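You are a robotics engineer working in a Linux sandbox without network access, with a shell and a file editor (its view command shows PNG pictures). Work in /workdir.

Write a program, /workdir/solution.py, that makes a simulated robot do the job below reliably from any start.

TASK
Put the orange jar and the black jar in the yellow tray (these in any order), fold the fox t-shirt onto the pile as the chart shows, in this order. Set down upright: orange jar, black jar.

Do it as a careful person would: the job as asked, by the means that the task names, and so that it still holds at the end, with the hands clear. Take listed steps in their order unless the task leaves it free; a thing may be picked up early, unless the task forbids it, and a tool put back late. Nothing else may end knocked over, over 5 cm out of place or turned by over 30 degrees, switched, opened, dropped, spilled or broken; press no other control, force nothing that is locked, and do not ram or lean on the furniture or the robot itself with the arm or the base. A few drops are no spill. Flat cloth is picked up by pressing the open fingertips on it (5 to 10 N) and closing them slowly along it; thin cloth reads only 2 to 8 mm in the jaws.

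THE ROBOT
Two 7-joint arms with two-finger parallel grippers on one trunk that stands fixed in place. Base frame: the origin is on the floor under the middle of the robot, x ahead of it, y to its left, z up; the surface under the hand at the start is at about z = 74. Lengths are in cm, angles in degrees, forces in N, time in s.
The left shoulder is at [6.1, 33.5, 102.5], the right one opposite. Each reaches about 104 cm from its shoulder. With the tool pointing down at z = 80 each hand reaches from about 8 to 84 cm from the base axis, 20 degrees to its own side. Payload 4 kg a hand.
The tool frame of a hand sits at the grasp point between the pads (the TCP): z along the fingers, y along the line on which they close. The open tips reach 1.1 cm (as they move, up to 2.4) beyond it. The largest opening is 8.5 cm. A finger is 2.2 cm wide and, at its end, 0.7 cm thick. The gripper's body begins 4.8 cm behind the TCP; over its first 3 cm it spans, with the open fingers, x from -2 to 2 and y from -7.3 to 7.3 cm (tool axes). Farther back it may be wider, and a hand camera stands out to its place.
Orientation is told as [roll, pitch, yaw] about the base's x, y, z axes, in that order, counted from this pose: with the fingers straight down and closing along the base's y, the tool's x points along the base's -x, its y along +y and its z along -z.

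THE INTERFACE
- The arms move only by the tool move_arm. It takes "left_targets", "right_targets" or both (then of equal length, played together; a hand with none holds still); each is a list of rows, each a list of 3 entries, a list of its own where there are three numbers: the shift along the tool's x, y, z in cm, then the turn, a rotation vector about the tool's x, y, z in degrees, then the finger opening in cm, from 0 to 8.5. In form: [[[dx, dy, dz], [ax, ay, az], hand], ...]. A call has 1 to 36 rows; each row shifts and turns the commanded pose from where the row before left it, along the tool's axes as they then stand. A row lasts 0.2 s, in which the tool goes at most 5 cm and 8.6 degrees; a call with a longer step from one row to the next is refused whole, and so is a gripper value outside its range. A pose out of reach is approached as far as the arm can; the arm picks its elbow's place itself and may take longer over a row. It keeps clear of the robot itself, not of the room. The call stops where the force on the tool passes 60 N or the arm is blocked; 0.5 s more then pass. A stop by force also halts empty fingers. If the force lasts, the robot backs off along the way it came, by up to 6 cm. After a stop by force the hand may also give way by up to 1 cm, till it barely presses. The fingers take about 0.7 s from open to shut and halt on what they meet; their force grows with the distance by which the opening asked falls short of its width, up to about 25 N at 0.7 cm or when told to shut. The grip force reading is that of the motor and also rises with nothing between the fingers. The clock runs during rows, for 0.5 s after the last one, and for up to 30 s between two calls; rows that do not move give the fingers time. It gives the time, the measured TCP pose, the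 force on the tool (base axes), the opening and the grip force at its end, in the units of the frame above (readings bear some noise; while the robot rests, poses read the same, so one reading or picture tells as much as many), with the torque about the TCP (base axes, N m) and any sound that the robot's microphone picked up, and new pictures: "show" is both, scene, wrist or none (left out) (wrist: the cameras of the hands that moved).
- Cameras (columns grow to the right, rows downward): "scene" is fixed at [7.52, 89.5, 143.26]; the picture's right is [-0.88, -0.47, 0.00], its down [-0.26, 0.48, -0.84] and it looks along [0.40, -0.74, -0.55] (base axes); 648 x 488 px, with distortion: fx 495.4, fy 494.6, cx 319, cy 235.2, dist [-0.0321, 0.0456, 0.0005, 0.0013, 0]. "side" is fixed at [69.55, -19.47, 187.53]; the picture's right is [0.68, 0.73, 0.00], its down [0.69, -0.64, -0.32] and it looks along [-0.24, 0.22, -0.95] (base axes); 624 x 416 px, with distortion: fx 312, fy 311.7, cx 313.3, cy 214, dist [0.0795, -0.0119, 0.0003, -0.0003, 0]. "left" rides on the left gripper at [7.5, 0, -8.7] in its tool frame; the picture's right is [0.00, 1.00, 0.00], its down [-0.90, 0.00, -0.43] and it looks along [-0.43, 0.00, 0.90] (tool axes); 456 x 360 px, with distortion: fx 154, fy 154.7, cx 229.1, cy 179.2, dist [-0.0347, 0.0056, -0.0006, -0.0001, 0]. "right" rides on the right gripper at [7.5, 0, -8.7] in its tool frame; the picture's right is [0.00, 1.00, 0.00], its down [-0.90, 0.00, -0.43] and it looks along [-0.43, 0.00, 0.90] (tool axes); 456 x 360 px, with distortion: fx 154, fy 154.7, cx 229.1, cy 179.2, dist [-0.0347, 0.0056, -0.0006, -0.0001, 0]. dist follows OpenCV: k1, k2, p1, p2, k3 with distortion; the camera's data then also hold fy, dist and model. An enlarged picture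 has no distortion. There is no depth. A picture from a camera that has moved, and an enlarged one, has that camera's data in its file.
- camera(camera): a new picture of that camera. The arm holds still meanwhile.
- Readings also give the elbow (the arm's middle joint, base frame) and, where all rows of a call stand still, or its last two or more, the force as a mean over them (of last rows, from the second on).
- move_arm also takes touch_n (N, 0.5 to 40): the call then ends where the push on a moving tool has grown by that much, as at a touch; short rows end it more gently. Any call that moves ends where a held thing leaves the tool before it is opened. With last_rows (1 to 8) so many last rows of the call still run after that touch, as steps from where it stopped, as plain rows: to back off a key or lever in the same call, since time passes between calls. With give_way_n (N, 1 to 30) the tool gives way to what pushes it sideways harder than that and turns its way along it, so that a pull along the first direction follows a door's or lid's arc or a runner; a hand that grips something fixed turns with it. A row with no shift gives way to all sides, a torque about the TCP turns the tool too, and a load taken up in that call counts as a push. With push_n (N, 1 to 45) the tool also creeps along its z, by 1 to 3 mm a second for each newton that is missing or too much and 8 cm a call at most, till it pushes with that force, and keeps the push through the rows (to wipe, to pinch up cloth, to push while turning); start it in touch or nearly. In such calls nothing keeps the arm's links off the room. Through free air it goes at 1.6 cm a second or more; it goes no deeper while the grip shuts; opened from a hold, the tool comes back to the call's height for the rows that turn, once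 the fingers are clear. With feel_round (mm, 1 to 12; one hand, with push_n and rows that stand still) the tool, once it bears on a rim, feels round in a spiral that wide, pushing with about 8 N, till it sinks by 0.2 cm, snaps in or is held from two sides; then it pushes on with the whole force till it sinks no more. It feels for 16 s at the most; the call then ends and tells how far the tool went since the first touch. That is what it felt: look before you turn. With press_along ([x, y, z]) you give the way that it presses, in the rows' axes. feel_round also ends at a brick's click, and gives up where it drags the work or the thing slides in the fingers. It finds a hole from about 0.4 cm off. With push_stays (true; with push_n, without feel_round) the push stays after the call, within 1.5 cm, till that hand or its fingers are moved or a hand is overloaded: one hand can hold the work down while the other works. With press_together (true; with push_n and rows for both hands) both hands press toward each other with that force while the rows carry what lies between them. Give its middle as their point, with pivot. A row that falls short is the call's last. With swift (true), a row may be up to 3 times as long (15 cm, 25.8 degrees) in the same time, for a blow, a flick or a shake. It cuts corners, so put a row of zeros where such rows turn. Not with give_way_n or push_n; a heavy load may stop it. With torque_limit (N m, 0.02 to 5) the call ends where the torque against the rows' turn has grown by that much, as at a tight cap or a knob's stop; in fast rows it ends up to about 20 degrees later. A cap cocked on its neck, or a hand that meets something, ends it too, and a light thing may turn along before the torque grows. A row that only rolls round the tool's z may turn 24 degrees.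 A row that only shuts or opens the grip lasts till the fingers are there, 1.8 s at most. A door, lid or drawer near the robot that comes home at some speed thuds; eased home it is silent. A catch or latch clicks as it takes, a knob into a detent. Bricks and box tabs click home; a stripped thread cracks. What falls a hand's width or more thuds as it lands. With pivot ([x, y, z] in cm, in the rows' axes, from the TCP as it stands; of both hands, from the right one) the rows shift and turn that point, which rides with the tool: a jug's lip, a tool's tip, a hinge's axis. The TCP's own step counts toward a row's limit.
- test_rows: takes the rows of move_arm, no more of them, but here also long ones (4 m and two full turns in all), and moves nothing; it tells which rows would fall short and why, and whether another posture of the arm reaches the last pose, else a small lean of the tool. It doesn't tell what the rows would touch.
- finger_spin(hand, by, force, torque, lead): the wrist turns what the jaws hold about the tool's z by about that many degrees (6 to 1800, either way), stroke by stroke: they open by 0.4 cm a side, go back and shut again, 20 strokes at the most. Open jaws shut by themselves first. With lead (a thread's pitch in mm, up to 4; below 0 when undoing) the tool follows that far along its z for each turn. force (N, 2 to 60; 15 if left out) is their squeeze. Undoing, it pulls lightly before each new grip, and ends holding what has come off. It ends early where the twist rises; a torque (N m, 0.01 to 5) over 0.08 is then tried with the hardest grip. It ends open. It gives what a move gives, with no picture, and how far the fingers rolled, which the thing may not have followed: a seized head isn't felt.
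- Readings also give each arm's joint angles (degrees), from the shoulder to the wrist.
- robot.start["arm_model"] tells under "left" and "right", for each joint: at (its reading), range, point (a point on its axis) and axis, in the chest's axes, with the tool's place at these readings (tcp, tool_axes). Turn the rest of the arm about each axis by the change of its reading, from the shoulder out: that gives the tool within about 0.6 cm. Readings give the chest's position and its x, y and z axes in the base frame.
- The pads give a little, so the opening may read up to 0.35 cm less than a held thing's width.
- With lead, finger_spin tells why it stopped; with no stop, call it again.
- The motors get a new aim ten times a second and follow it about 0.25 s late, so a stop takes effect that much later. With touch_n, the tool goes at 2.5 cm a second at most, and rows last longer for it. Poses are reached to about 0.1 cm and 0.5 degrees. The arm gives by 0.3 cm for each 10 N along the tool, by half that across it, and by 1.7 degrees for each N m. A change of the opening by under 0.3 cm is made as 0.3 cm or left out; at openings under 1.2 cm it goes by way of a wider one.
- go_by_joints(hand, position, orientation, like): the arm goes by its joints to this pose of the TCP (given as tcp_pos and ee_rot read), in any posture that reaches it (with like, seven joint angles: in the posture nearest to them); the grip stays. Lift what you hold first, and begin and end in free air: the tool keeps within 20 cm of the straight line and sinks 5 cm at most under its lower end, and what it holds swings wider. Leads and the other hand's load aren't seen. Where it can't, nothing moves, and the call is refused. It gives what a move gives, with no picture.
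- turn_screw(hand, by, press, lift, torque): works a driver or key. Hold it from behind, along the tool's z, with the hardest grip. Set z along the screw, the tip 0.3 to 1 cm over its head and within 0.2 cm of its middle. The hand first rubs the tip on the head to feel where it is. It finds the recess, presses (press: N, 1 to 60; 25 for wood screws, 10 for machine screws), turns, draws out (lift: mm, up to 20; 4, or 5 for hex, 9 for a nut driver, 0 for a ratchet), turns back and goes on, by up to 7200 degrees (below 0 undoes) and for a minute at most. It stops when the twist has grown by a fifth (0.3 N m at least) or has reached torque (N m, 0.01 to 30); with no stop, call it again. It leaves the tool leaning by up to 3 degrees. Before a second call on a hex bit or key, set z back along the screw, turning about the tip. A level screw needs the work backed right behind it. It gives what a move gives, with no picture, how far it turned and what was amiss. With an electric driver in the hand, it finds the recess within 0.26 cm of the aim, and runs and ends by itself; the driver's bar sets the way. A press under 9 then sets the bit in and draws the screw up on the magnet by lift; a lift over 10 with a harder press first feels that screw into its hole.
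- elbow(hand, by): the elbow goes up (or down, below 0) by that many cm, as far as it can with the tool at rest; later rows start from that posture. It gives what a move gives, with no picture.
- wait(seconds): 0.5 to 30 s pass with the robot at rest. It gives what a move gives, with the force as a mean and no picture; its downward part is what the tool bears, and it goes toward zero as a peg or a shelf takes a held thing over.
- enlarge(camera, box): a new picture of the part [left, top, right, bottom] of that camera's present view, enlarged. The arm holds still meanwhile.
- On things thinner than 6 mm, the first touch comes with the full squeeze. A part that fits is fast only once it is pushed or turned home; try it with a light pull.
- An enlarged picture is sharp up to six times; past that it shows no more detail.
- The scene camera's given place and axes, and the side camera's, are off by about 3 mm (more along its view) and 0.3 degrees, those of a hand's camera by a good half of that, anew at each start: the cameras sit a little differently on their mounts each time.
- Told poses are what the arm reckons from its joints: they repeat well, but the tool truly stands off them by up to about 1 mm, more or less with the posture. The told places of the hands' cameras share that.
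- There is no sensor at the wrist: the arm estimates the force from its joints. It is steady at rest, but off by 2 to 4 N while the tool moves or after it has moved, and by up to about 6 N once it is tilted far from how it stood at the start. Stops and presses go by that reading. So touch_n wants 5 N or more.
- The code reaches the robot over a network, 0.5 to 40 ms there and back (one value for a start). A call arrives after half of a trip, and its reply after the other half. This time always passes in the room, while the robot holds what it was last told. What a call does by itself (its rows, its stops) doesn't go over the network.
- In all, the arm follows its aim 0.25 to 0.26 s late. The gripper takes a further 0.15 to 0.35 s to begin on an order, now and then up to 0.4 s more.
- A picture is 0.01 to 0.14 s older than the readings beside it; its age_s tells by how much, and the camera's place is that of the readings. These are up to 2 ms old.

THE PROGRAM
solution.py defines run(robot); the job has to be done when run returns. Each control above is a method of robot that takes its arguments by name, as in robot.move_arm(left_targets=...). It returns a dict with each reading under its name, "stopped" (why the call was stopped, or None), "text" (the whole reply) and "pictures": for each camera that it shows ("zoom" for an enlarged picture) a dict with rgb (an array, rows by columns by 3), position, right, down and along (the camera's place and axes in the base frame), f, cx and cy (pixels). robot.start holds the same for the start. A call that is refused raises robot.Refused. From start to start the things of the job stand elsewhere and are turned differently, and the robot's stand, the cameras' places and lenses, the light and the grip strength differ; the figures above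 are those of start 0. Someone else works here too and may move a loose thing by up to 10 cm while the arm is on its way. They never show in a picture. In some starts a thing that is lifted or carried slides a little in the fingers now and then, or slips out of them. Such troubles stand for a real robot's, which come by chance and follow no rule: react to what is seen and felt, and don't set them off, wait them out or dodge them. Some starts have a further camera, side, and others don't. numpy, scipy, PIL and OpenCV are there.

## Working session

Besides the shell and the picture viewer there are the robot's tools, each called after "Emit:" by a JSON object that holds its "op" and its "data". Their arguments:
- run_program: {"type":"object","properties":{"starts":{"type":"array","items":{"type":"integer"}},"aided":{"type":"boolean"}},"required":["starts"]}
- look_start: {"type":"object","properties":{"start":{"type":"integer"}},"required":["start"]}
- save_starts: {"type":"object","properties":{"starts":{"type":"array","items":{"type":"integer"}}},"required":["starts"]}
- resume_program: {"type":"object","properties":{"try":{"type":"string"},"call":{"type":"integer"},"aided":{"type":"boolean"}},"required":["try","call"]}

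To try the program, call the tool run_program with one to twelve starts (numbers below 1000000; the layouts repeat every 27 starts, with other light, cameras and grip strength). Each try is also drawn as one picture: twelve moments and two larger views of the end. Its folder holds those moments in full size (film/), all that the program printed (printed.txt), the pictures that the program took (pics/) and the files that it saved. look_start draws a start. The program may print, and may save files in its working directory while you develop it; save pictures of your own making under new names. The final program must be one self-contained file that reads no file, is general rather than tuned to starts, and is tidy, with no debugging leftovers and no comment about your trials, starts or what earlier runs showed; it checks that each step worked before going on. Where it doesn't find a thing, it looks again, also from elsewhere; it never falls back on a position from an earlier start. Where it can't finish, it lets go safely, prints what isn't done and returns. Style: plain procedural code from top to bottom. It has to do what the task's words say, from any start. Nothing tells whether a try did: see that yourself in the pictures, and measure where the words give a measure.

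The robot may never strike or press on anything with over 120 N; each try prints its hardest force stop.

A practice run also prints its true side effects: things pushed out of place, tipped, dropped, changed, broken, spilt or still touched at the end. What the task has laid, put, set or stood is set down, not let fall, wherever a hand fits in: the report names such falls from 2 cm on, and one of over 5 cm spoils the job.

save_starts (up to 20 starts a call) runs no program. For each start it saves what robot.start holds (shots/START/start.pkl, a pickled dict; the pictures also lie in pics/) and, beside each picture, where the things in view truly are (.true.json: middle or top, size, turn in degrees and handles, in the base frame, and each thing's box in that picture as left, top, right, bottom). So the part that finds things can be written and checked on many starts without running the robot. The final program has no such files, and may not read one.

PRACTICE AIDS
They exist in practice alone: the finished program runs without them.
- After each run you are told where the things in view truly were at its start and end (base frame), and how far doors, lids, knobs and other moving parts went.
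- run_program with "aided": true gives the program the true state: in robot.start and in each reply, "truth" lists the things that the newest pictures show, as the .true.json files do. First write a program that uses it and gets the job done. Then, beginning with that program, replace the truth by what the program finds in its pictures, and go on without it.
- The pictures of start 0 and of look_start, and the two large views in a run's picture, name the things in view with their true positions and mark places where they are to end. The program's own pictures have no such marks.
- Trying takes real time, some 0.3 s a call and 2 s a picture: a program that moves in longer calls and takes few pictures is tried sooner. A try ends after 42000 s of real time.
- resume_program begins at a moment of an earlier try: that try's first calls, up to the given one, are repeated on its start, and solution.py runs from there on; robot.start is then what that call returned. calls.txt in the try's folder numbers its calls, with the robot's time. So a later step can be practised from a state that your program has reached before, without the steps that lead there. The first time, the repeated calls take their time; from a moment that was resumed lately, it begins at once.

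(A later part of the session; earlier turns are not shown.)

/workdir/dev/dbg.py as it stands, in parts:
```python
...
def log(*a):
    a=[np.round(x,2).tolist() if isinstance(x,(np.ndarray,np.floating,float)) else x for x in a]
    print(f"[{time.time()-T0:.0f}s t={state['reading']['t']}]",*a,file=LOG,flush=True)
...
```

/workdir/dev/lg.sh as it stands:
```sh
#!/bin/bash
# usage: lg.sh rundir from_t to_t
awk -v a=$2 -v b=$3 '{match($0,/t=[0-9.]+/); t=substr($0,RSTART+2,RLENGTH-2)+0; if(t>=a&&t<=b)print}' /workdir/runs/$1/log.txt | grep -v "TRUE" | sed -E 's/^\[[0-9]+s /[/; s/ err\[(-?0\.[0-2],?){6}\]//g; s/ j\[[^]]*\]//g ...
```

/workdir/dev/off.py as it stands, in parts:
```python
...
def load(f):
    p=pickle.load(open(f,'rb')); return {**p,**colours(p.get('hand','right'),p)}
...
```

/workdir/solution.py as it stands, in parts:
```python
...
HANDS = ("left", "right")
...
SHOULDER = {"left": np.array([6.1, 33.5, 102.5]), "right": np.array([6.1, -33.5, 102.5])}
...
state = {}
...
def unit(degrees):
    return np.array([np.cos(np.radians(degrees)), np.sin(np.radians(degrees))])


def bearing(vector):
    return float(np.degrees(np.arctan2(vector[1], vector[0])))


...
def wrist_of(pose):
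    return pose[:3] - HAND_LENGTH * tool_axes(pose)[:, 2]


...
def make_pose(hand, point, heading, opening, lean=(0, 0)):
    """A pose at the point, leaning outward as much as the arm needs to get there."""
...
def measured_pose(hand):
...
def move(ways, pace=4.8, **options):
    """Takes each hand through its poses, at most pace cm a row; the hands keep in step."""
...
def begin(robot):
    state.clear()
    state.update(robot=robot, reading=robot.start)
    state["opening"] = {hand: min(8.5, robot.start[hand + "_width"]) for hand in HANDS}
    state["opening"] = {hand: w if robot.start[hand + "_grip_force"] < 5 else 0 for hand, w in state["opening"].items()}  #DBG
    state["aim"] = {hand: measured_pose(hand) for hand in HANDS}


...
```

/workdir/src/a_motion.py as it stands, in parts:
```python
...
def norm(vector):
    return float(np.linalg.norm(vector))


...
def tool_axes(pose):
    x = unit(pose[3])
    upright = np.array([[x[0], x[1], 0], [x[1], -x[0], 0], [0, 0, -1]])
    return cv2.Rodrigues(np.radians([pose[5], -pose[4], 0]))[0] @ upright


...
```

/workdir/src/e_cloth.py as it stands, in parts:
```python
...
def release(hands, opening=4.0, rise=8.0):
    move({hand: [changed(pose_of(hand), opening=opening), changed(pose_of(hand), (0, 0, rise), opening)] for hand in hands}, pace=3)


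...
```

View /workdir/tmp/a.jpg

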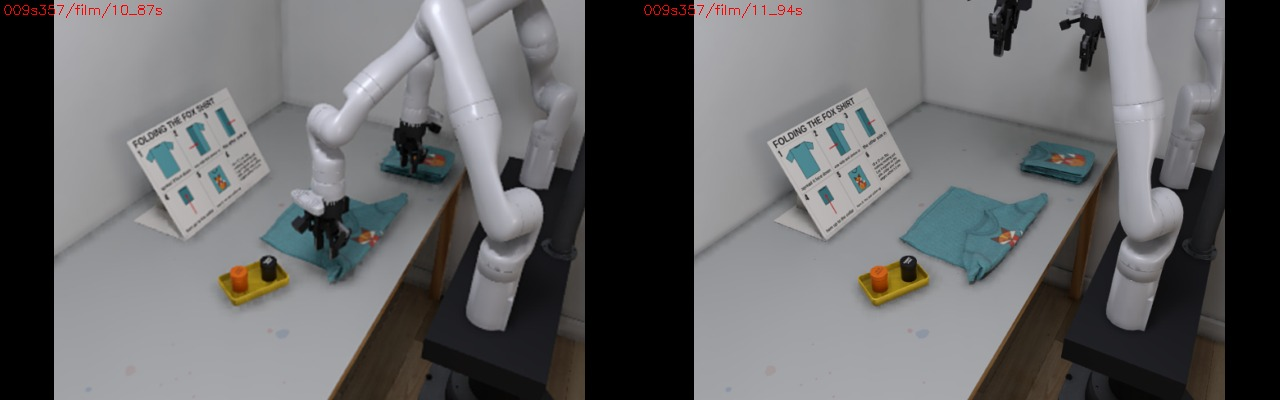

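```bash
cd /workdir; cat > dev/elb.py <<'E'
import re,glob,sys,numpy as np
out=[]
for f in sorted(glob.glob('/workdir/runs/'+sys.argv[1]+'*/log.txt')):
    prev={}
    for l in open(f):
        for m in re.finditer(r' ([lr]) (\[[^]]*\])[^|]*j(\[[^]]*\])',l):
            h,p,j=m[1],np.array(eval(m[2])),np.array(eval(m[3]))
            s=1 if h=='r' else -1
            a=np.radians(j[0]*s); r=42.1*np.sin(np.radians(j[1])); e=np.array([r*np.cos(a),r*np.sin(a)])
            out.append((round(-e[1]*s,1),f.split('/')[-2],re.search(r't=(\S+)\]',l)[1],h,prev.get(h),p[:6].round().astype(int).tolist(),j.tolist()))
            prev[h]=p[:4].round().astype(int).tolist()
for o in sorted([o for o in out if o[3]=='r' and o[5][1]>-42],key=lambda o:-o[0])[:int(sys.argv[2])]: print(*o)
E
python dev/elb.py 009 32; grep blocked runs/009_start386/log.txt | cut -c1-420; grep -h "t=3\.[0-9]\]   mv" runs/00[789]*/log.txt | grep -o "| r .*" | grep -o "j\[.*\]" | tr '\n' ' '
```

```text
29.8 009_start409 73.9 r [64, -58, 76, 117] [51, -36, 77, 117, 0, 0] [132, -72, 102, 108, 76, 74, 61]
28.8 009_start409 76.0 r [51, -36, 77, 117] [51, -36, 85, 117, 0, 0] [131, -65, 95, 104, 66, 80, 66]
25.6 009_start409 107.2 r [57, -36, 82, 0] [57, -36, 76, 0, 0, 0] [139, -68, 112, 95, 68, 67, -45]
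25.6 009_start409 109.5 r [57, -36, 76, 0] [57, -36, 76, 0, 0, 0] [139, -68, 112, 95, 68, 67, -45]
25.1 009_start409 105.8 r [41, -26, 123, 0] [57, -36, 82, 0, 0, 0] [138, -63, 108, 93, 63, 72, -42]
21.6 009_start510 64.3 r [58, -40, 82, 91] [58, -40, 76, 91, 0, 0] [-36, 61, -53, 89, 56, 58, 58]
21.6 009_start510 65.6 r [58, -40, 76, 91] [58, -40, 76, 91, 0, 0] [-36, 61, -53, 89, 55, 58, 58]
21.5 009_start510 63.0 r [58, -47, 111, 0] [58, -40, 82, 91, 0, 0] [-38, 56, -56, 87, 50, 64, 61]
20.0 009_start530 80.2 r [69, -39, 82, 136] [69, -39, 76, 136, 0, 0] [-29, 78, -71, 61, 70, 80, 108]
19.3 009_start530 81.5 r [69, -39, 76, 136] [69, -39, 76, 136, 0, 0] [-28, 77, -71, 60, 70, 81, 108]
19.0 009_start530 78.9 r [67, -43, 111, 0] [69, -39, 82, 136, 0, 0] [-28, 74, -74, 58, 68, 85, 110]
17.3 009_start409 113.8 r [57, -36, 76, 0] [22, -38, 124, 0, 2, 0] [61, -28, 28, 86, 17, 117, -27]
17.2 009_start409 3.6 r None [24, -26, 118, 0, 15, 0] [64, -27, 12, 102, 17, 95, -50]
15.9 009_start613 58.6 r [72, -39, 82, 138] [72, -39, 76, 138, 0, 0] [-23, 75, -60, 50, 59, 77, 118]
15.9 009_start613 64.7 r [72, -39, 76, 138] [72, -39, 76, 138, 0, 0] [-23, 75, -59, 50, 59, 77, 118]
15.4 009_start510 70.4 r [49, -28, 77, 91] [49, -28, 85, 91, 0, 0] [-30, 47, -60, 104, 48, 58, 41]
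15.1 009_start386 95.3 r [40, 0, 85, -120] [38, -30, 104, 0, 0, 0] [-55, 26, -91, 105, 28, 76, -52]
15.0 009_start613 57.2 r [68, -43, 110, 0] [72, -39, 82, 138, 0, 0] [-22, 72, -62, 48, 58, 83, 119]
14.7 009_start510 68.2 r [58, -40, 76, 91] [49, -28, 77, 91, 0, 0] [-26, 53, -52, 108, 57, 49, 35]
14.7 009_start530 85.8 r [53, -20, 77, 136] [53, -20, 85, 136, 0, 0] [-23, 63, -77, 93, 63, 77, 72]
14.5 009_start386 121.8 r [71, 9, 85, -7] [38, -30, 104, 0, 0, 0] [-42, 31, -84, 101, 33, 74, -49]
14.3 009_start409 8.6 r [45, -50, 118, 0] [36, -32, 110, 0, 0, 0] [96, -20, 71, 100, 19, 88, -28]
14.2 009_start530 83.9 r [69, -39, 76, 136] [53, -20, 77, 136, 0, 0] [-21, 70, -72, 96, 71, 71, 68]
13.7 009_start641 4.0 r None [24, -26, 118, 0, 15, 0] [-132, 26, -170, 102, 14, 91, -37]
13.0 009_start641 70.9 r [48, -21, 77, 89] [48, -21, 85, 89, 0, 0] [-23, 52, -68, 104, 54, 64, 25]
12.8 009_start409 102.7 r [35, -47, 85, -98] [41, -26, 123, 0, 0, 0] [138, -27, 84, 64, 30, 116, -41]
12.2 009_start641 68.9 r [67, -46, 76, 89] [48, -21, 77, 89, 0, 0] [-20, 58, -60, 107, 63, 56, 18]
11.9 009_start576 3.6 r None [24, -26, 118, 0, 15, 0] [42, -25, 3, 102, 11, 92, -37]
11.5 009_start613 69.0 r [56, -21, 77, 138] [56, -21, 85, 138, 0, 0] [-19, 57, -65, 88, 54, 70, 84]
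11.3 009_start547 91.1 r [31, -2, 85, -113] [38, -30, 104, 0, 0, 0] [-60, 18, -83, 103, 19, 76, -27]
11.0 009_start613 67.1 r [72, -39, 76, 138] [56, -21, 77, 138, 0, 0] [-17, 63, -59, 91, 60, 62, 79]
10.1 009_start357 90.1 r [40, -6, 85, -126] [38, -30, 104, 0, 0, 0] [-61, 16, -82, 104, 17, 74, -25]
[913s t=95.3]   mv l [45.6,24.1,123.1,0.0,2.0,-0.4,8.5] err[-0.5,1.7,-2.7,3.9,-0.0,0.0] F[0.7,0.7,0.2] w8.51 j[47,14,52,66,-12,103,-3] | r [38.0,-30.0,104.0,0.0,0.0,0.0,8.5] err[0.0,2.5,-1.3,-8.5,1.2,-1.1] F[1.1,-2.6,2.1] w8.51 j[-55,26,-91,105,28,76,-52] n 8 stopped in row 8 (right hand): the arm was blocked (upper arm on something outside); the c
[1405s t=121.8]   mv l [45.6,24.1,123.1,0.0,2.0,-0.4,8.5] err[3.6,1.5,-5.4,-1.7,0.2,0.3] F[1.2,-1.9,0.6] w8.47 j[40,19,49,64,-15,100,5] | r [38.0,-30.0,104.0,0.0,0.0,0.0,8.5] err[4.3,6.2,-2.8,0.5,2.8,1.2] F[-0.9,-2.2,1.3] w8.51 j[-42,31,-84,101,33,74,-49] n 6 stopped in row 6 (right hand): the arm was blocked; the commanded pose is now the measured
j[-8,-18,-21,97,-3,85,-13] j[-21,-20,-27,96,-8,86,-7] j[-21,-20,-28,97,-7,86,-7] j[23,-16,-3,97,6,86,-26] j[-14,-19,-24,97,-5,85,-10] j[-27,-21,-30,97,-10,86,-4] j[-53,-28,-38,96,-21,91,13] j[-74,-37,-37,96,-31,100,31] j[-55,-29,-38,96,-22,92,15] j[98,-26,35,98,29,97,-60] j[-17,-19,-26,97,-6,86,-9] j[0,-17,-17,97,-1,85,-16] j[6,-26,-10,102,-1,90,-16] j[36,-26,1,102,9,91,-34] j[4,-27,-11,102,-2,90,-15] j[-18,-29,-19,101,-9,91,-2] j[-24,-30,-20,101,-11,92,3] j[-31,-32,-21,101,-14,93,8] j[-32,-32,-22,101,-15,93,9] j[-20,-30,-19,101,-10,91,1] j[-55,-37,-24,101,-23,100,27] j[-61,-39,-24,101,-25,102,32] j[67,-28,13,102,18,95,-51] j[-5,-27,-14,101,-4,90,-10] j[18,-26,-6,102,3,90,-24] j[11,-26,-9,102,1,90,-19] j[64,-27,12,102,17,95,-50] j[-35,-32,-22,101,-16,94,11] j[-50,-36,-24,101,-21,98,22]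 j[-44,-34,-24,101,-19,96,18] j[-33,-32,-22,101,-15,93,10] j[-14,-28,-17,101,-8,91,-4] j[42,-25,3,102,11,92,-37] j[-42,-34,-23,101,-18,96,16] 
```

```bash
cd /workdir
cat > dev/ik.py <<'E'
exec(open('/workdir/dev/off.py').read())
S=pickle.load(open('shots/0/start.pkl','rb')); M=S['arm_model']
print({k:v for k,v in M['right'].items()} if isinstance(M['right'],dict) else M['right'])
for s in range(0,30,3):
    S=pickle.load(open(f'shots/{s}/start.pkl','rb')); print(s,S['left_tcp_pos'],S['left_joint angles'],S['right_tcp_pos'],S['right_joint angles'],S['chest position'])
E
python dev/ik.py
```

```text
{'at': [20.61, 23.32, -20.42, 68.17, 7.9, 89.85, 140.5], 'range': [[-175.0, 175.0], [-126.0, 126.0], [-175.0, 175.0], [2.0, 145.0], [-175.0, 175.0], [-117.0, 117.0], [-175.0, 175.0]], 'point': [[6.0, -33.0, -12.84], [6.19, -33.5, 0.0], [14.21, -31.17, 19.32], [21.6, -27.75, 38.73], [37.28, -14.0, 38.75], [45.44, -7.25, 38.72], [45.42, -7.23, 21.98]], 'axis': [[0.0, 0.0, 1.0], [-0.352, 0.936, 0.0], [-0.3705, -0.1394, -0.9183], [-0.6298, 0.7644, 0.1381], [-0.7715, -0.6362, 0.0029], [-0.6362, 0.7715, 0.0007], [0.0007, -0.0003, 1.0]], 'slides': [False, False, False, False, False, False, False], 'tcp': [45.41, -7.23, 7.77], 'tool_axes': [[-1.0, -0.0002, 0.0007], [-0.0002, 1.0, 0.0003], [-0.0007, 0.0003, -1.0]]}
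0 [49.26, 43.51, 106.81] [13.8, 20.9, 41.0, 80.9, -13.6, 83.2, -153.1] [45.41, -7.23, 110.26] [20.6, 23.3, -20.4, 68.2, 7.9, 89.9, 140.5] [-0.0, 0.0, 102.49]
3 [43.3, 15.38, 107.72] [-0.7, 17.3, -35.7, 83.6, 10.1, 82.3, 144.9] [51.03, -18.62, 103.59] [-10.2, 30.1, -46.8, 77.8, 21.7, 81.2, 144.0] [-0.01, -0.0, 102.47]
6 [42.52, 41.44, 107.52] [11.4, 9.2, 29.5, 92.0, -4.5, 80.1, -161.5] [37.56, 1.36, 104.32] [49.6, 22.0, 3.5, 79.4, -1.4, 78.7, 134.0] [0.0, -0.0, 102.48]
9 [37.6, 1.47, 111.47] [50.6, 18.2, 8.7, 72.0, -2.7, 90.0, 137.6] [42.28, -34.23, 109.72] [117.8, -36.7, 76.8, 91.2, 35.9, 96.8, 140.8] [-0.0, -0.0, 102.47]
12 [48.26, 25.01, 104.91] [-8.4, 19.3, -26.7, 84.8, 8.7, 78.0, 161.1] [44.26, -12.47, 105.14] [2.5, 21.6, -37.4, 83.5, 13.2, 79.3, 139.6] [-0.0, -0.01, 102.47]
15 [46.42, 28.2, 102.08] [-24.1, 20.0, -42.1, 92.6, 13.9, 72.8, 159.5] [44.27, -12.37, 103.89] [4.1, 21.6, -34.9, 85.2, 12.5, 77.1, 140.1] [-0.0, 0.01, 102.48]
18 [50.62, 29.16, 104.06] [-36.0, 38.5, -76.1, 81.8, 37.2, 87.9, 141.9] [53.34, -10.43, 102.45] [8.0, 34.3, -32.8, 68.2, 18.0, 82.2, 141.5] [0.0, -0.01, 102.49]
21 [47.63, 26.24, 103.13] [139.2, -47.0, 83.9, 91.3, 46.8, 93.5, 125.6] [49.29, -23.02, 101.29] [-25.0, 32.8, -62.7, 86.5, 29.5, 78.6, 140.2] [-0.01, -0.0, 102.48]
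24 [52.58, 13.75, 101.69] [-1.7, 34.4, -43.6, 73.6, 23.2, 80.8, 139.5] [40.1, -22.46, 111.13] [-39.1, 18.4, -76.2, 86.8, 17.9, 88.6, 143.3] [-0.01, 0.01, 102.49]
27 [45.67, 29.47, 105.93] [-42.1, 27.4, -72.5, 88.3, 26.2, 83.5, 148.5] [37.23, -5.18, 104.88] [33.1, 16.0, -11.3, 87.5, 3.3, 76.8, 135.2] [-0.01, 0.01, 102.47]
```

```bash
cd /workdir; cat > dev/ik.py <<'E'
exec(open('/workdir/dev/off.py').read())
M=pickle.load(open('shots/0/start.pkl','rb'))['arm_model']
def fk(h,q):
    m=M[h]; R=np.eye(3); t=np.zeros(3); P=[];A=[]
    for i in range(7):
        p=R@np.array(m['point'][i])+t; a=R@np.array(m['axis'][i]); P.append(p);A.append(a)
        r=cv2.Rodrigues(a*np.radians(q[i]-m['at'][i]))[0]; R=r@R; t=r@(t-p)+p
    x=R@np.array(m['tcp'])+t; P=np.array(P);A=np.array(A)
    return x+[0,0,102.49],R@np.array(m['tool_axes']).T,np.vstack([np.cross(A,x-P).T/100,A.T]),P+[0,0,102.49]
def swivel(h,q):
    P=fk(h,q)[3]; n=P[5]-P[1]; n/=norm(n); s=np.cross([0,0,1],n); s/=norm(s); u=np.cross(n,s); e=P[3]-P[1]
    return np.degrees(np.arctan2(e@s,e@u))
def sim(h,q,a,b,W=np.ones(7)):
    q=np.array(q,float)
    for p in np.linspace(a,b,25):
        for _ in range(2):
            x,R,J,_=fk(h,q); e=np.r_[(p[:3]-x)/100,cv2.Rodrigues(tool_axes(p)@R.T)[0].ravel()]
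            q+=np.degrees(W*(np.linalg.pinv(J*W)@e))
    return q
if __name__=='__main__':
  for d,h in (('009_start357','r'),('009_start547','r'),('009_start547','l')):
    prev=None; print(d,h)
    for l in open('runs/'+d+'/log.txt'):
        for m in re.finditer(r' ('+h+r') (\[[^]]*\])[^|]*j(\[[^]]*\])',l):
            p,j=np.array(eval(m[2])),np.array(eval(m[3])); H={'l':'left','r':'right'}[h]
            if prev is not None and norm(p-prev[0])>20:
                q=sim(H,prev[1],prev[0],p); print(p[:6].round(),j,q.round(),'sw',round(swivel(H,prev[1])),'->',round(swivel(H,j)),'pred',round(swivel(H,q)))
            prev=p,j
E
python dev/ik.py | sed 's/  */ /g; s/\. / /g'
```

```text
009_start357 r
[ 50 -6 118 0 27 0.] [ 25 14 -24 73 26 76 -50] [ 26 14 -23 73 26 76 -50.] sw 12 -> -9 pred -8
[ 36 -32 110 0 0 0.] [-6 -1 -7 98 0 84 -1] [-5 -1 -7 98 -0 83 -2.] sw -9 -> 0 pred 0
[ 65 -16 111 0 4 1.] [ 14 44 -9 30 6 102 -18] [ 13 43 -10 31 7 102 -19.] sw 0 -> -9 pred -10
[71 -6 82 94 2 1.] [ 18 69 -22 32 20 79 65] [ 18 69 -22 32 21 79 65.] sw -9 -> -23 pred -23
[51 7 77 94 0 0.] [ 31 58 -22 71 22 56 38] [ 32 57 -20 71 20 56 39.] sw -22 -> -20 pred -18
[ 54 -12 123 0 6 2.] [ 22 30 -4 33 2 111 -25] [ 22 30 -5 33 3 111 -25.] sw -20 -> -4 pred -5
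[ 74 -21 82 -82 0 0.] [ 13 66 10 38 -10 78 -89] [ 13 65 12 38 -11 77 -88.] sw -4 -> 7 pred 9
[ 73 -6 113 -126 22 9.] [ 26 45 18 28 -16 84 -144] [ 27 45 20 29 -17 83 -143.] sw 8 -> 13 pred 14
[ 40 -6 77 -126 0 0.] [ 49 40 15 110 -17 32 -149] [ 48 40 13 109 -16 32 -150.] sw 13 -> 9 pred 8
[ 38 -30 104 0 0 0.] [-61 16 -82 104 17 74 -25] [ 13 3 8 105 -0 72 -5.] sw 10 -> -22 pred 0
[65 7 82 85 2 1.] [-56 14 -78 103 16 74 -24] [ 23 76 -61 31 59 86 36.] sw -22 -> -19 pred -60
[ 39 -29 112 1 1 -1.] [-60 11 -80 95 13 82 -20] [-1693 -718 -977 -987 1080 1526 3597.] sw -19 -> -16 pred 4
009_start547 r
[ 45 -19 118 -0 27 0.] [-19 -4 -43 91 8 68 -26] [-19 -5 -43 91 8 68 -26.] sw 32 -> 5 pred 6
[ 36 -32 110 0 0 0.] [-26 -2 -27 98 -1 83 0] [-27 -1 -28 97 -0 83 -1.] sw 5 -> 2 pred 1
[ 63 -31 111 0 0 0.] [ -6 40 -24 40 16 103 -9] [ -7 40 -25 39 16 103 -9.] sw 2 -> -20 pred -21
[ 67 -22 82 93 0 0.] [ -6 60 -40 62 36 70 62] [ -6 60 -39 62 36 69 62.] sw -20 -> -35 pred -34
[43 -0 77 93 0 0.] [ 20 51 -36 95 39 47 20] [ 19 52 -36 95 39 47 20.] sw -36 -> -28 pred -29
[ 50 -22 123 0 2 0.] [ 2 23 -24 45 10 112 -21] [ 2 24 -25 43 11 112 -21.] sw -28 -> -15 pred -16
[ 65 -30 82 -83 0 0.] [ 1 50 -5 72 4 58 -89] [ 2 50 -3 72 2 58 -88.] sw -15 -> -5 pred -3
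[ 64 -7 113 -131 9 4.] [ 25 41 5 31 -4 98 -153] [ 25 41 5 32 -4 97 -153.] sw -6 -> 2 pred 2
[ 31 -2 77 -113 0 0.] [ 56 37 8 116 -10 28 -156] [ 50 37 -1 116 1 27 -166.] sw 2 -> 4 pred -1
[ 38 -30 104 0 0 0.] [-60 18 -83 103 19 76 -27] [ 12 3 7 105 -0 72 -5.] sw 4 -> -25 pred 0
[58 5 82 77 0 0.] [ 16 70 -62 55 57 81 14] [ 16 70 -62 55 57 80 14.] sw -25 -> -58 pred -57
[ 21 11 124 69 1 4.] [ 46 33 -71 40 38 118 -23] [ 46 33 -71 41 38 117 -23.] sw -58 -> -52 pred -51
[63 -2 77 69 0 0.] [ 9 74 -60 55 59 77 14] [ 9 74 -59 55 58 76 14.] sw -47 -> -57 pred -57
[ 38 -30 104 0 0 0.] [-51 9 -64 103 9 73 -15] [-60 16 -80 103 17 75 -24.] sw -56 -> -11 pred -22
009_start547 l
[ 36 32 110 -0 0 0.] [ 82 -11 69 100 10 84 -15] [ 83 -11 69 100 11 85 -16.] sw 24 -> 16 pred 17
[ 27 43 108 -0 15 0.] [ 58 -44 37 118 31 84 -26] [ 57 -43 37 118 31 84 -25.] sw 16 -> 73 pred 70
[37 37 85 -3 0 0.] [119 -40 106 130 52 51 -43] [119 -37 110 129 49 49 -40.] sw 73 -> 42 pred 38
[ 60 37 83 113 0 0.] [ 154 -49 144 84 31 58 -130] [ 154 -48 145 84 31 57 -130.] sw 42 -> 26 pred 26
[ 27 44 108 0 15 0.] [ 65 -47 36 118 34 88 -33] [ 56 -42 37 118 30 83 -24.] sw 26 -> 80 pred 69
[32 47 85 27 0 0.] [ 96 -45 98 132 57 57 -61] [ 96 -45 99 131 57 57 -61.] sw 80 -> 50 pred 49
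[ 54 50 83 -67 0 0.] [121 -70 98 91 70 82 37] [121 -70 98 91 70 82 37.] sw 50 -> 72 pred 72
[ 27 44 108 0 15 0.] [ 56 -43 37 118 30 83 -23] [ 58 -43 38 118 31 84 -25.] sw 71 -> 71 pred 71
[ 38 30 104 -0 0 0.] [ 80 6 82 106 -6 73 4] [114 -5 107 106 5 72 -9.] sw 71 -> -10 pred 6
[ 45 -0 82 101 0 -0.] [ 80 65 78 93 -65 78 -93] [ 78 62 74 92 -62 75 -94.] sw -8 -> -65 pred -60
[ 73 32 113 53 16 -0.] [ 18 48 68 32 -54 99 -39] [ 18 49 72 34 -57 100 -37.] sw -64 -> -57 pred -60
[41 41 77 53 0 0.] [ 26 48 60 124 -63 46 23] [ 26 48 59 124 -62 46 22.] sw -56 -> -40 pred -40
[ 42 17 123 0 0 -0.] [ 67 22 79 58 -25 115 0] [ 67 23 79 58 -25 115 -0.] sw -41 -> -39 pred -40
[ 60 31 82 -88 0 -0.] [-2 45 -6 83 6 52 82] [ 23 49 39 84 -34 59 112.] sw -39 -> 5 pred -28
[ 26 34 124 -96 0 0.] [-12 -12 -5 81 -1 111 102] [-13 -13 -6 81 -1 111 103.] sw 6 -> -4 pred -4
[ 70 27 77 -96 0 0.] [ 3 61 -6 58 6 61 87] [ 3 60 -5 59 5 61 88.] sw -1 -> 6 pred 5
[ 42 17 123 0 0 -0.] [ 45 14 33 57 -8 111 -16] [ 30 14 9 56 -2 110 -22.] sw 7 -> -12 pred -3
```

```bash
cd /workdir
cat > dev/e6.py <<'E'
V={}
def swivel(hand):
    line = wrist_of(measured_pose(hand)) - SHOULDER[hand]
    side = np.append(unit(bearing(line) + 90), 0)
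    elbow = np.asarray(state["reading"][hand + "_elbow"]) - SHOULDER[hand]
    return bearing([elbow @ np.cross(line / norm(line), side), elbow @ side])
def run(robot):
    begin(robot)
    def rep(t,h): print(t,h,state['reading']['t'],round(swivel(h)),[round(j) for j in state['reading'][h+'_joint angles']],state['reading'][h+'_tcp_pos'],state['reading'].get('stopped'))
    for h in HANDS:
        rep('start',h)
        s=1 if h=='right' else -1
        try:
            state['reading']=robot.go_by_joints(hand=h,position=[48,-22*s,108],orientation=[0,0,-90],like=[15,22,0,75,0,85,75 if s>0 else -105])
        except robot.Refused as e: print(e)
        rep('gbj',h)
        state['aim'][h]=measured_pose(h)
        move({h:make_pose(h,[45,-10*s,95],-30,8.5)}); rep('mv',h)
        for by in (20,20):
            try:
                state['reading']=robot.elbow(hand=h,by=by)
            except robot.Refused as e: print(e)
            rep('elbow',h)
    print(state['reading']['text'][:200])
E
cat src/[a-z]_*.py dev/dbg.py dev/e6.py > solution.py
```

```text
(no output)
```

Emit:
{"op": "run_program", "data": {"starts": [9,21], "aided": true}}

```text
start 9: the program ran to its end; ended at 29 s after 8 calls; force stops 0; side effects: none; picture: runs/010_start9/film.png
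truly, at the start (base frame, cm): orange jar middle [36.5, 15.8, 76.6], turned -111.0 degrees; jar tray top [53.9, 15.8, 74.4], turned -78.0 degrees; black jar middle [39.5, 5.6, 76.6], turned -91.0 degrees; fox t-shirt middle [66.0, -67.3, 77.6], its own corners (two of the hem, then the upper outer ends) [[58.1, -67.0, 74.2], [65.3, -66.2, 74.2], [70.5, -76.7, 74.1], [60.8, -58.8, 74.1]], the middle of its top edge [74.2, -68.8, 74.5], 19% lying open; yellow tray middle [53.9, 15.8, 75.2], turned -78.0 degrees
truly, at the end (base frame, cm): orange jar middle [36.5, 15.8, 76.6], turned -111.0 degrees; jar tray top [53.9, 15.8, 74.4], turned -78.0 degrees; black jar middle [39.5, 5.6, 76.6], turned -91.0 degrees; fox t-shirt middle [66.0, -67.3, 77.6], its own corners (two of the hem, then the upper outer ends) [[58.1, -67.0, 74.2], [65.3, -66.2, 74.2], [70.5, -76.7, 74.1], [60.8, -58.8, 74.1]], the middle of its top edge [74.2, -68.8, 74.5], 19% lying open; yellow tray middle [53.9, 15.8, 75.2], turned -78.0 degrees
start left 0.0 -3 [51, 18, 9, 72, -3, 90, 138] [37.6, 1.47, 111.47] None
gbj left 12.9 1 [14, 17, -1, 80, 0, 83, -105] [47.98, 21.98, 108.01] None
mv left 16.4 15 [12, 28, -28, 92, 15, 64, -14] [45.05, 10.06, 94.97] None
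elbow left 17.6 10 [18, 26, -19, 93, 10, 63, -10] [45.0, 10.06, 94.96] None
elbow left 18.4 10 [18, 26, -19, 93, 10, 63, -10] [45.01, 10.06, 94.96] None
start right 18.4 -55 [118, -37, 77, 91, 36, 97, 141] [42.28, -34.23, 109.72] None
gbj right 23.8 -1 [13, 17, -2, 80, 0, 83, 75] [48.01, -22.01, 107.99] None
mv right 27.3 7 [41, 25, 16, 94, -7, 62, -54] [45.02, -9.99, 94.92] None
elbow right 28.1 7 [41, 25, 16, 94, -7, 63, -53] [45.02, -10.0, 94.95] None
elbow right 28.9 7 [41, 25, 16, 94, -7, 63, -53] [45.02, -10.0, 94.96] None
t: 28.9
left_tcp_pos: [45.03, 10.06, 94.95]
left_ee_rot: [-0.4, -0.2, 150.4]
left_ft_force: [-1.2, 2.1, -0.4]
left_ft_torque: [-0.33, -0.2, -0.1]
left_width: 8.51
left_grip_force: 0.0
left_joint angle

start 21: the program ran to its end; ended at 27 s after 8 calls; force stops 0; side effects: none; picture: runs/010_start21/film.png
truly, at the start (base frame, cm): orange jar middle [33.5, 34.8, 76.6], turned -93.0 degrees; jar tray top [55.3, 34.1, 74.4], turned -71.0 degrees; black jar middle [38.8, 26.0, 76.6], turned -110.0 degrees; fox t-shirt middle [70.5, -51.0, 77.6], its own corners (two of the hem, then the upper outer ends) [[62.6, -50.3, 74.2], [69.9, -49.9, 74.2], [74.4, -60.7, 74.1], [65.8, -42.3, 74.1]], the middle of its top edge [78.6, -53.0, 74.5], 20% lying open; yellow tray middle [55.3, 34.1, 75.2], turned -71.0 degrees; folded shirt middle [41.0, -40.4, 77.1], turned -68.0 degrees; folded shirt middle [41.7, -39.6, 75.0], turned -70.0 degrees
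truly, at the end (base frame, cm): orange jar middle [33.5, 34.8, 76.6], turned -93.0 degrees; jar tray top [55.3, 34.1, 74.4], turned -71.0 degrees; black jar middle [38.8, 26.0, 76.6], turned -110.0 degrees; fox t-shirt middle [70.5, -51.0, 77.6], its own corners (two of the hem, then the upper outer ends) [[62.6, -50.3, 74.2], [69.9, -49.9, 74.2], [74.4, -60.7, 74.1], [65.8, -42.3, 74.1]], the middle of its top edge [78.6, -53.0, 74.5], 20% lying open; yellow tray middle [55.3, 34.1, 75.2], turned -71.0 degrees; folded shirt middle [41.0, -40.4, 77.1], turned -68.0 degrees; folded shirt middle [41.7, -39.6, 75.0], turned -70.0 degrees
start left 0.0 63 [139, -47, 84, 91, 47, 94, 126] [47.63, 26.24, 103.13] None
gbj left 12.3 2 [12, 17, -4, 80, 1, 83, -105] [47.98, 22.04, 108.02] None
mv left 15.8 15 [12, 28, -28, 92, 14, 63, -14] [45.12, 9.8, 95.05] None
elbow left 17.0 10 [18, 26, -19, 93, 9, 63, -9] [45.07, 9.8, 95.04] None
elbow left 17.8 10 [17, 26, -19, 93, 9, 63, -9] [45.08, 9.8, 95.04] None
start right 17.8 -35 [-25, 33, -63, 86, 30, 79, 140] [49.29, -23.02, 101.29] None
gbj right 21.8 -2 [12, 17, -3, 80, 1, 83, 75] [47.94, -22.03, 108.03] None
mv right 25.4 7 [41, 25, 15, 93, -7, 63, -54] [45.16, -9.98, 94.9] None
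elbow right 26.2 7 [41, 25, 15, 93, -7, 63, -54] [45.16, -9.99, 94.95] None
elbow right 27.0 7 [41, 25, 15, 93, -7, 63, -54] [45.17, -9.99, 94.95] None
t: 27.0
left_tcp_pos: [45.08, 9.79, 95.03]
left_ee_rot: [0.2, 0.0, 150.4]
left_ft_force: [-0.6, 0.7, 1.8]
left_ft_torque: [0.02, -0.04, 0.08]
left_width: 8.51
left_grip_force: 0.1
left_joint angles: [
```

```bash
cd /workdir; dev/lg.sh 009_start324 10 52 170 | grep -v "pic\|  jar "; echo; grep -l "left the tool" runs/00[789]*/log.txt; dev/lg.sh 009_start530 10 75 170 | grep -B3 -A3 "left the tool"
```

```text
[t=10.6]   mv l [39.3,39.3,85,-11,0,0,7.5] F[-1.5,0.2,-0.1] w7.52 n 4 
[t=11.6]   mv l [41.1,38.8,82.5,-11,0,0,7.5] F[-1.8,0,-0.1] w7.52 n 1 
[t=14.2]   mv l [41.1,38.8,77.5,-11,0,0,7.5] F[-0.9,-0.2,0.6] w7.52 n 5 
[t=16]   mv l [41.1,38.8,77.5,-11,0,0,0] F[-0.9,-0.1,0.7] w4.0 n 1 
[t=17.1]   mv l [41.1,38.8,83,-11,0,0,0] F[-0.6,-0.3,-1] w4.0 n 3 
[t=18.9]   mv l [57.1,54.4,83,-103.1,0,0,0] err[-7.2,-7.1,0,41.5,0,0.1] F[-0.9,-0.1,-0.5] w0.55 n 11 stopped in row 7 (left hand): the held thing left the tool; the comma
[t=20.5]   mv l [49.8,47.4,83,-61.6,0,0.1,7.5] F[-0.9,-0.2,-0.5] w7.47 n 1 
[t=21.4]   mv l [49.8,47.4,87,-61.6,0,0.1,7.5] F[-1,-0.4,-0.7] w7.47 n 2 
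[t=23]   mv l [27.2,47.3,108,0,15,0,8.5] err[0,0,0,0.2,0.5,0.1] F[-0.7,-0.4,0.5] w8.49 n 5 
[t=23] JARS {'black jar': [41.9, 42.8], 'orange jar': [36.1, 47.4]} [55.35, 47.31, 76.76]
[t=25.2]   mv l [40.4,43,85,-5.4,0,0,7.5] F[0,0.7,-0.5] w7.47 n 4 
[t=26.3]   mv l [41,41.4,85,2.3,0,0,7.5] F[0.3,0.7,0.5] w7.47 n 1 
[t=28.1]   mv l [42.5,41.5,82.5,2.3,0,0,7.5] F[-0.6,-0.7,-0.6] w7.47 n 1 
[t=30.8]   mv l [42.5,41.5,77.5,2.3,0,0,7.5] F[-1.4,-0.4,0.1] w7.47 n 5 
[t=32.6]   mv l [42.5,41.5,77.5,2.3,0,0,0] F[-1.5,-0.7,0.1] w4.21 n 1 
[t=34.5]   mv l [42.5,41.5,83,2.3,0,0,0] F[-0.1,0.5,-0.4] w4.05 n 3 
[t=38.1]   mv l [57,54.4,83,-103.2,0,0,0] F[-1.2,0.6,-0.2] w3.91 n 13 
[t=38.1] TRAY [55.94, 47.63, 76.68]
[t=39.4]   mv l [56.7,50.8,82.5,-103.2,0,0,0] F[-2,0.3,0.3] w3.91 n 3 
[t=42.8]   mv l [56.7,50.8,77.6,-103.2,0,0,0] err[0,0.1,0.4,0.1,0.2,0.1] F[-0.8,-0.8,2.1] w3.91 n 13 stopped in row 13 (left hand): the force on the tool changed by as mu
[t=43.9]   mv l [56.7,50.9,78,-103.1,0.2,0.1,5.6] F[-0.6,-0.5,1.3] w5.63 n 1 
[t=45]   mv l [56.7,50.9,87,-103.1,0.2,0.1,5.6] F[-0.4,0.2,-0.1] w5.63 n 3 
[t=48.1]   mv l [27.2,47.6,108,0,15,0,8.5] err[0.1,0,0.2,-0.2,-0.4,-0.1] F[-0.2,0.1,0.7] w8.51 n 7 
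[t=48.1] JARS {'black jar': [55.5, 51.9], 'orange jar': [36.2, 47.4]} [55.48, 47.36, 77.01]
[t=50.6]   mv l [34.8,46.8,85,24.8,0,0,7.5] F[0.1,0.1,-0.3] w7.52 n 4 
[t=51.6]   mv l [36.4,47.5,82.5,24.8,0,0,7.5] F[-1.1,-0.2,0.5] w7.52 n 1 

runs/008_start46/log.txt
runs/008_start51/log.txt
runs/009_start324/log.txt
runs/009_start530/log.txt
[t=16.8]   mv l [46.6,30.5,77.5,-4.1,0,0,7.5] F[1.1,-0.8,2.1] w7.52 n 5 
[t=18.1]   mv l [46.6,30.5,77.5,-4.1,0,0,0] F[1.4,-2.1,1.5] w4.05 n 1 
[t=20]   mv l [46.6,30.5,83,-4.1,0,0,0] F[0.7,-1.6,0.3] w4.05 n 3 
[t=21.6]   mv l [63.6,49.4,83,-115.8,0,0,0] err[-10.3,-11.5,-0.1,67.3,0,0] F[0.4,-2.1,0.7] w0.0 n 14 stopped in row 6 (left hand): the held thing left the tool; the comma
[t=23.1]   mv l [53.3,37.9,82.9,-48.5,0,0,7.5] F[0.1,-1.4,0.3] w7.47 n 1 
[t=24]   mv l [53.3,37.9,87,-48.5,0,0,7.5] F[-0.8,-0.6,1] w7.47 n 2 
[t=25.5]   mv l [32.4,42.8,108,0,15,0,8.5] err[0,-0.1,0,-0.3,0.5,0.2] F[-0.2,-2.2,-0.8] w8.51 n 4 
```

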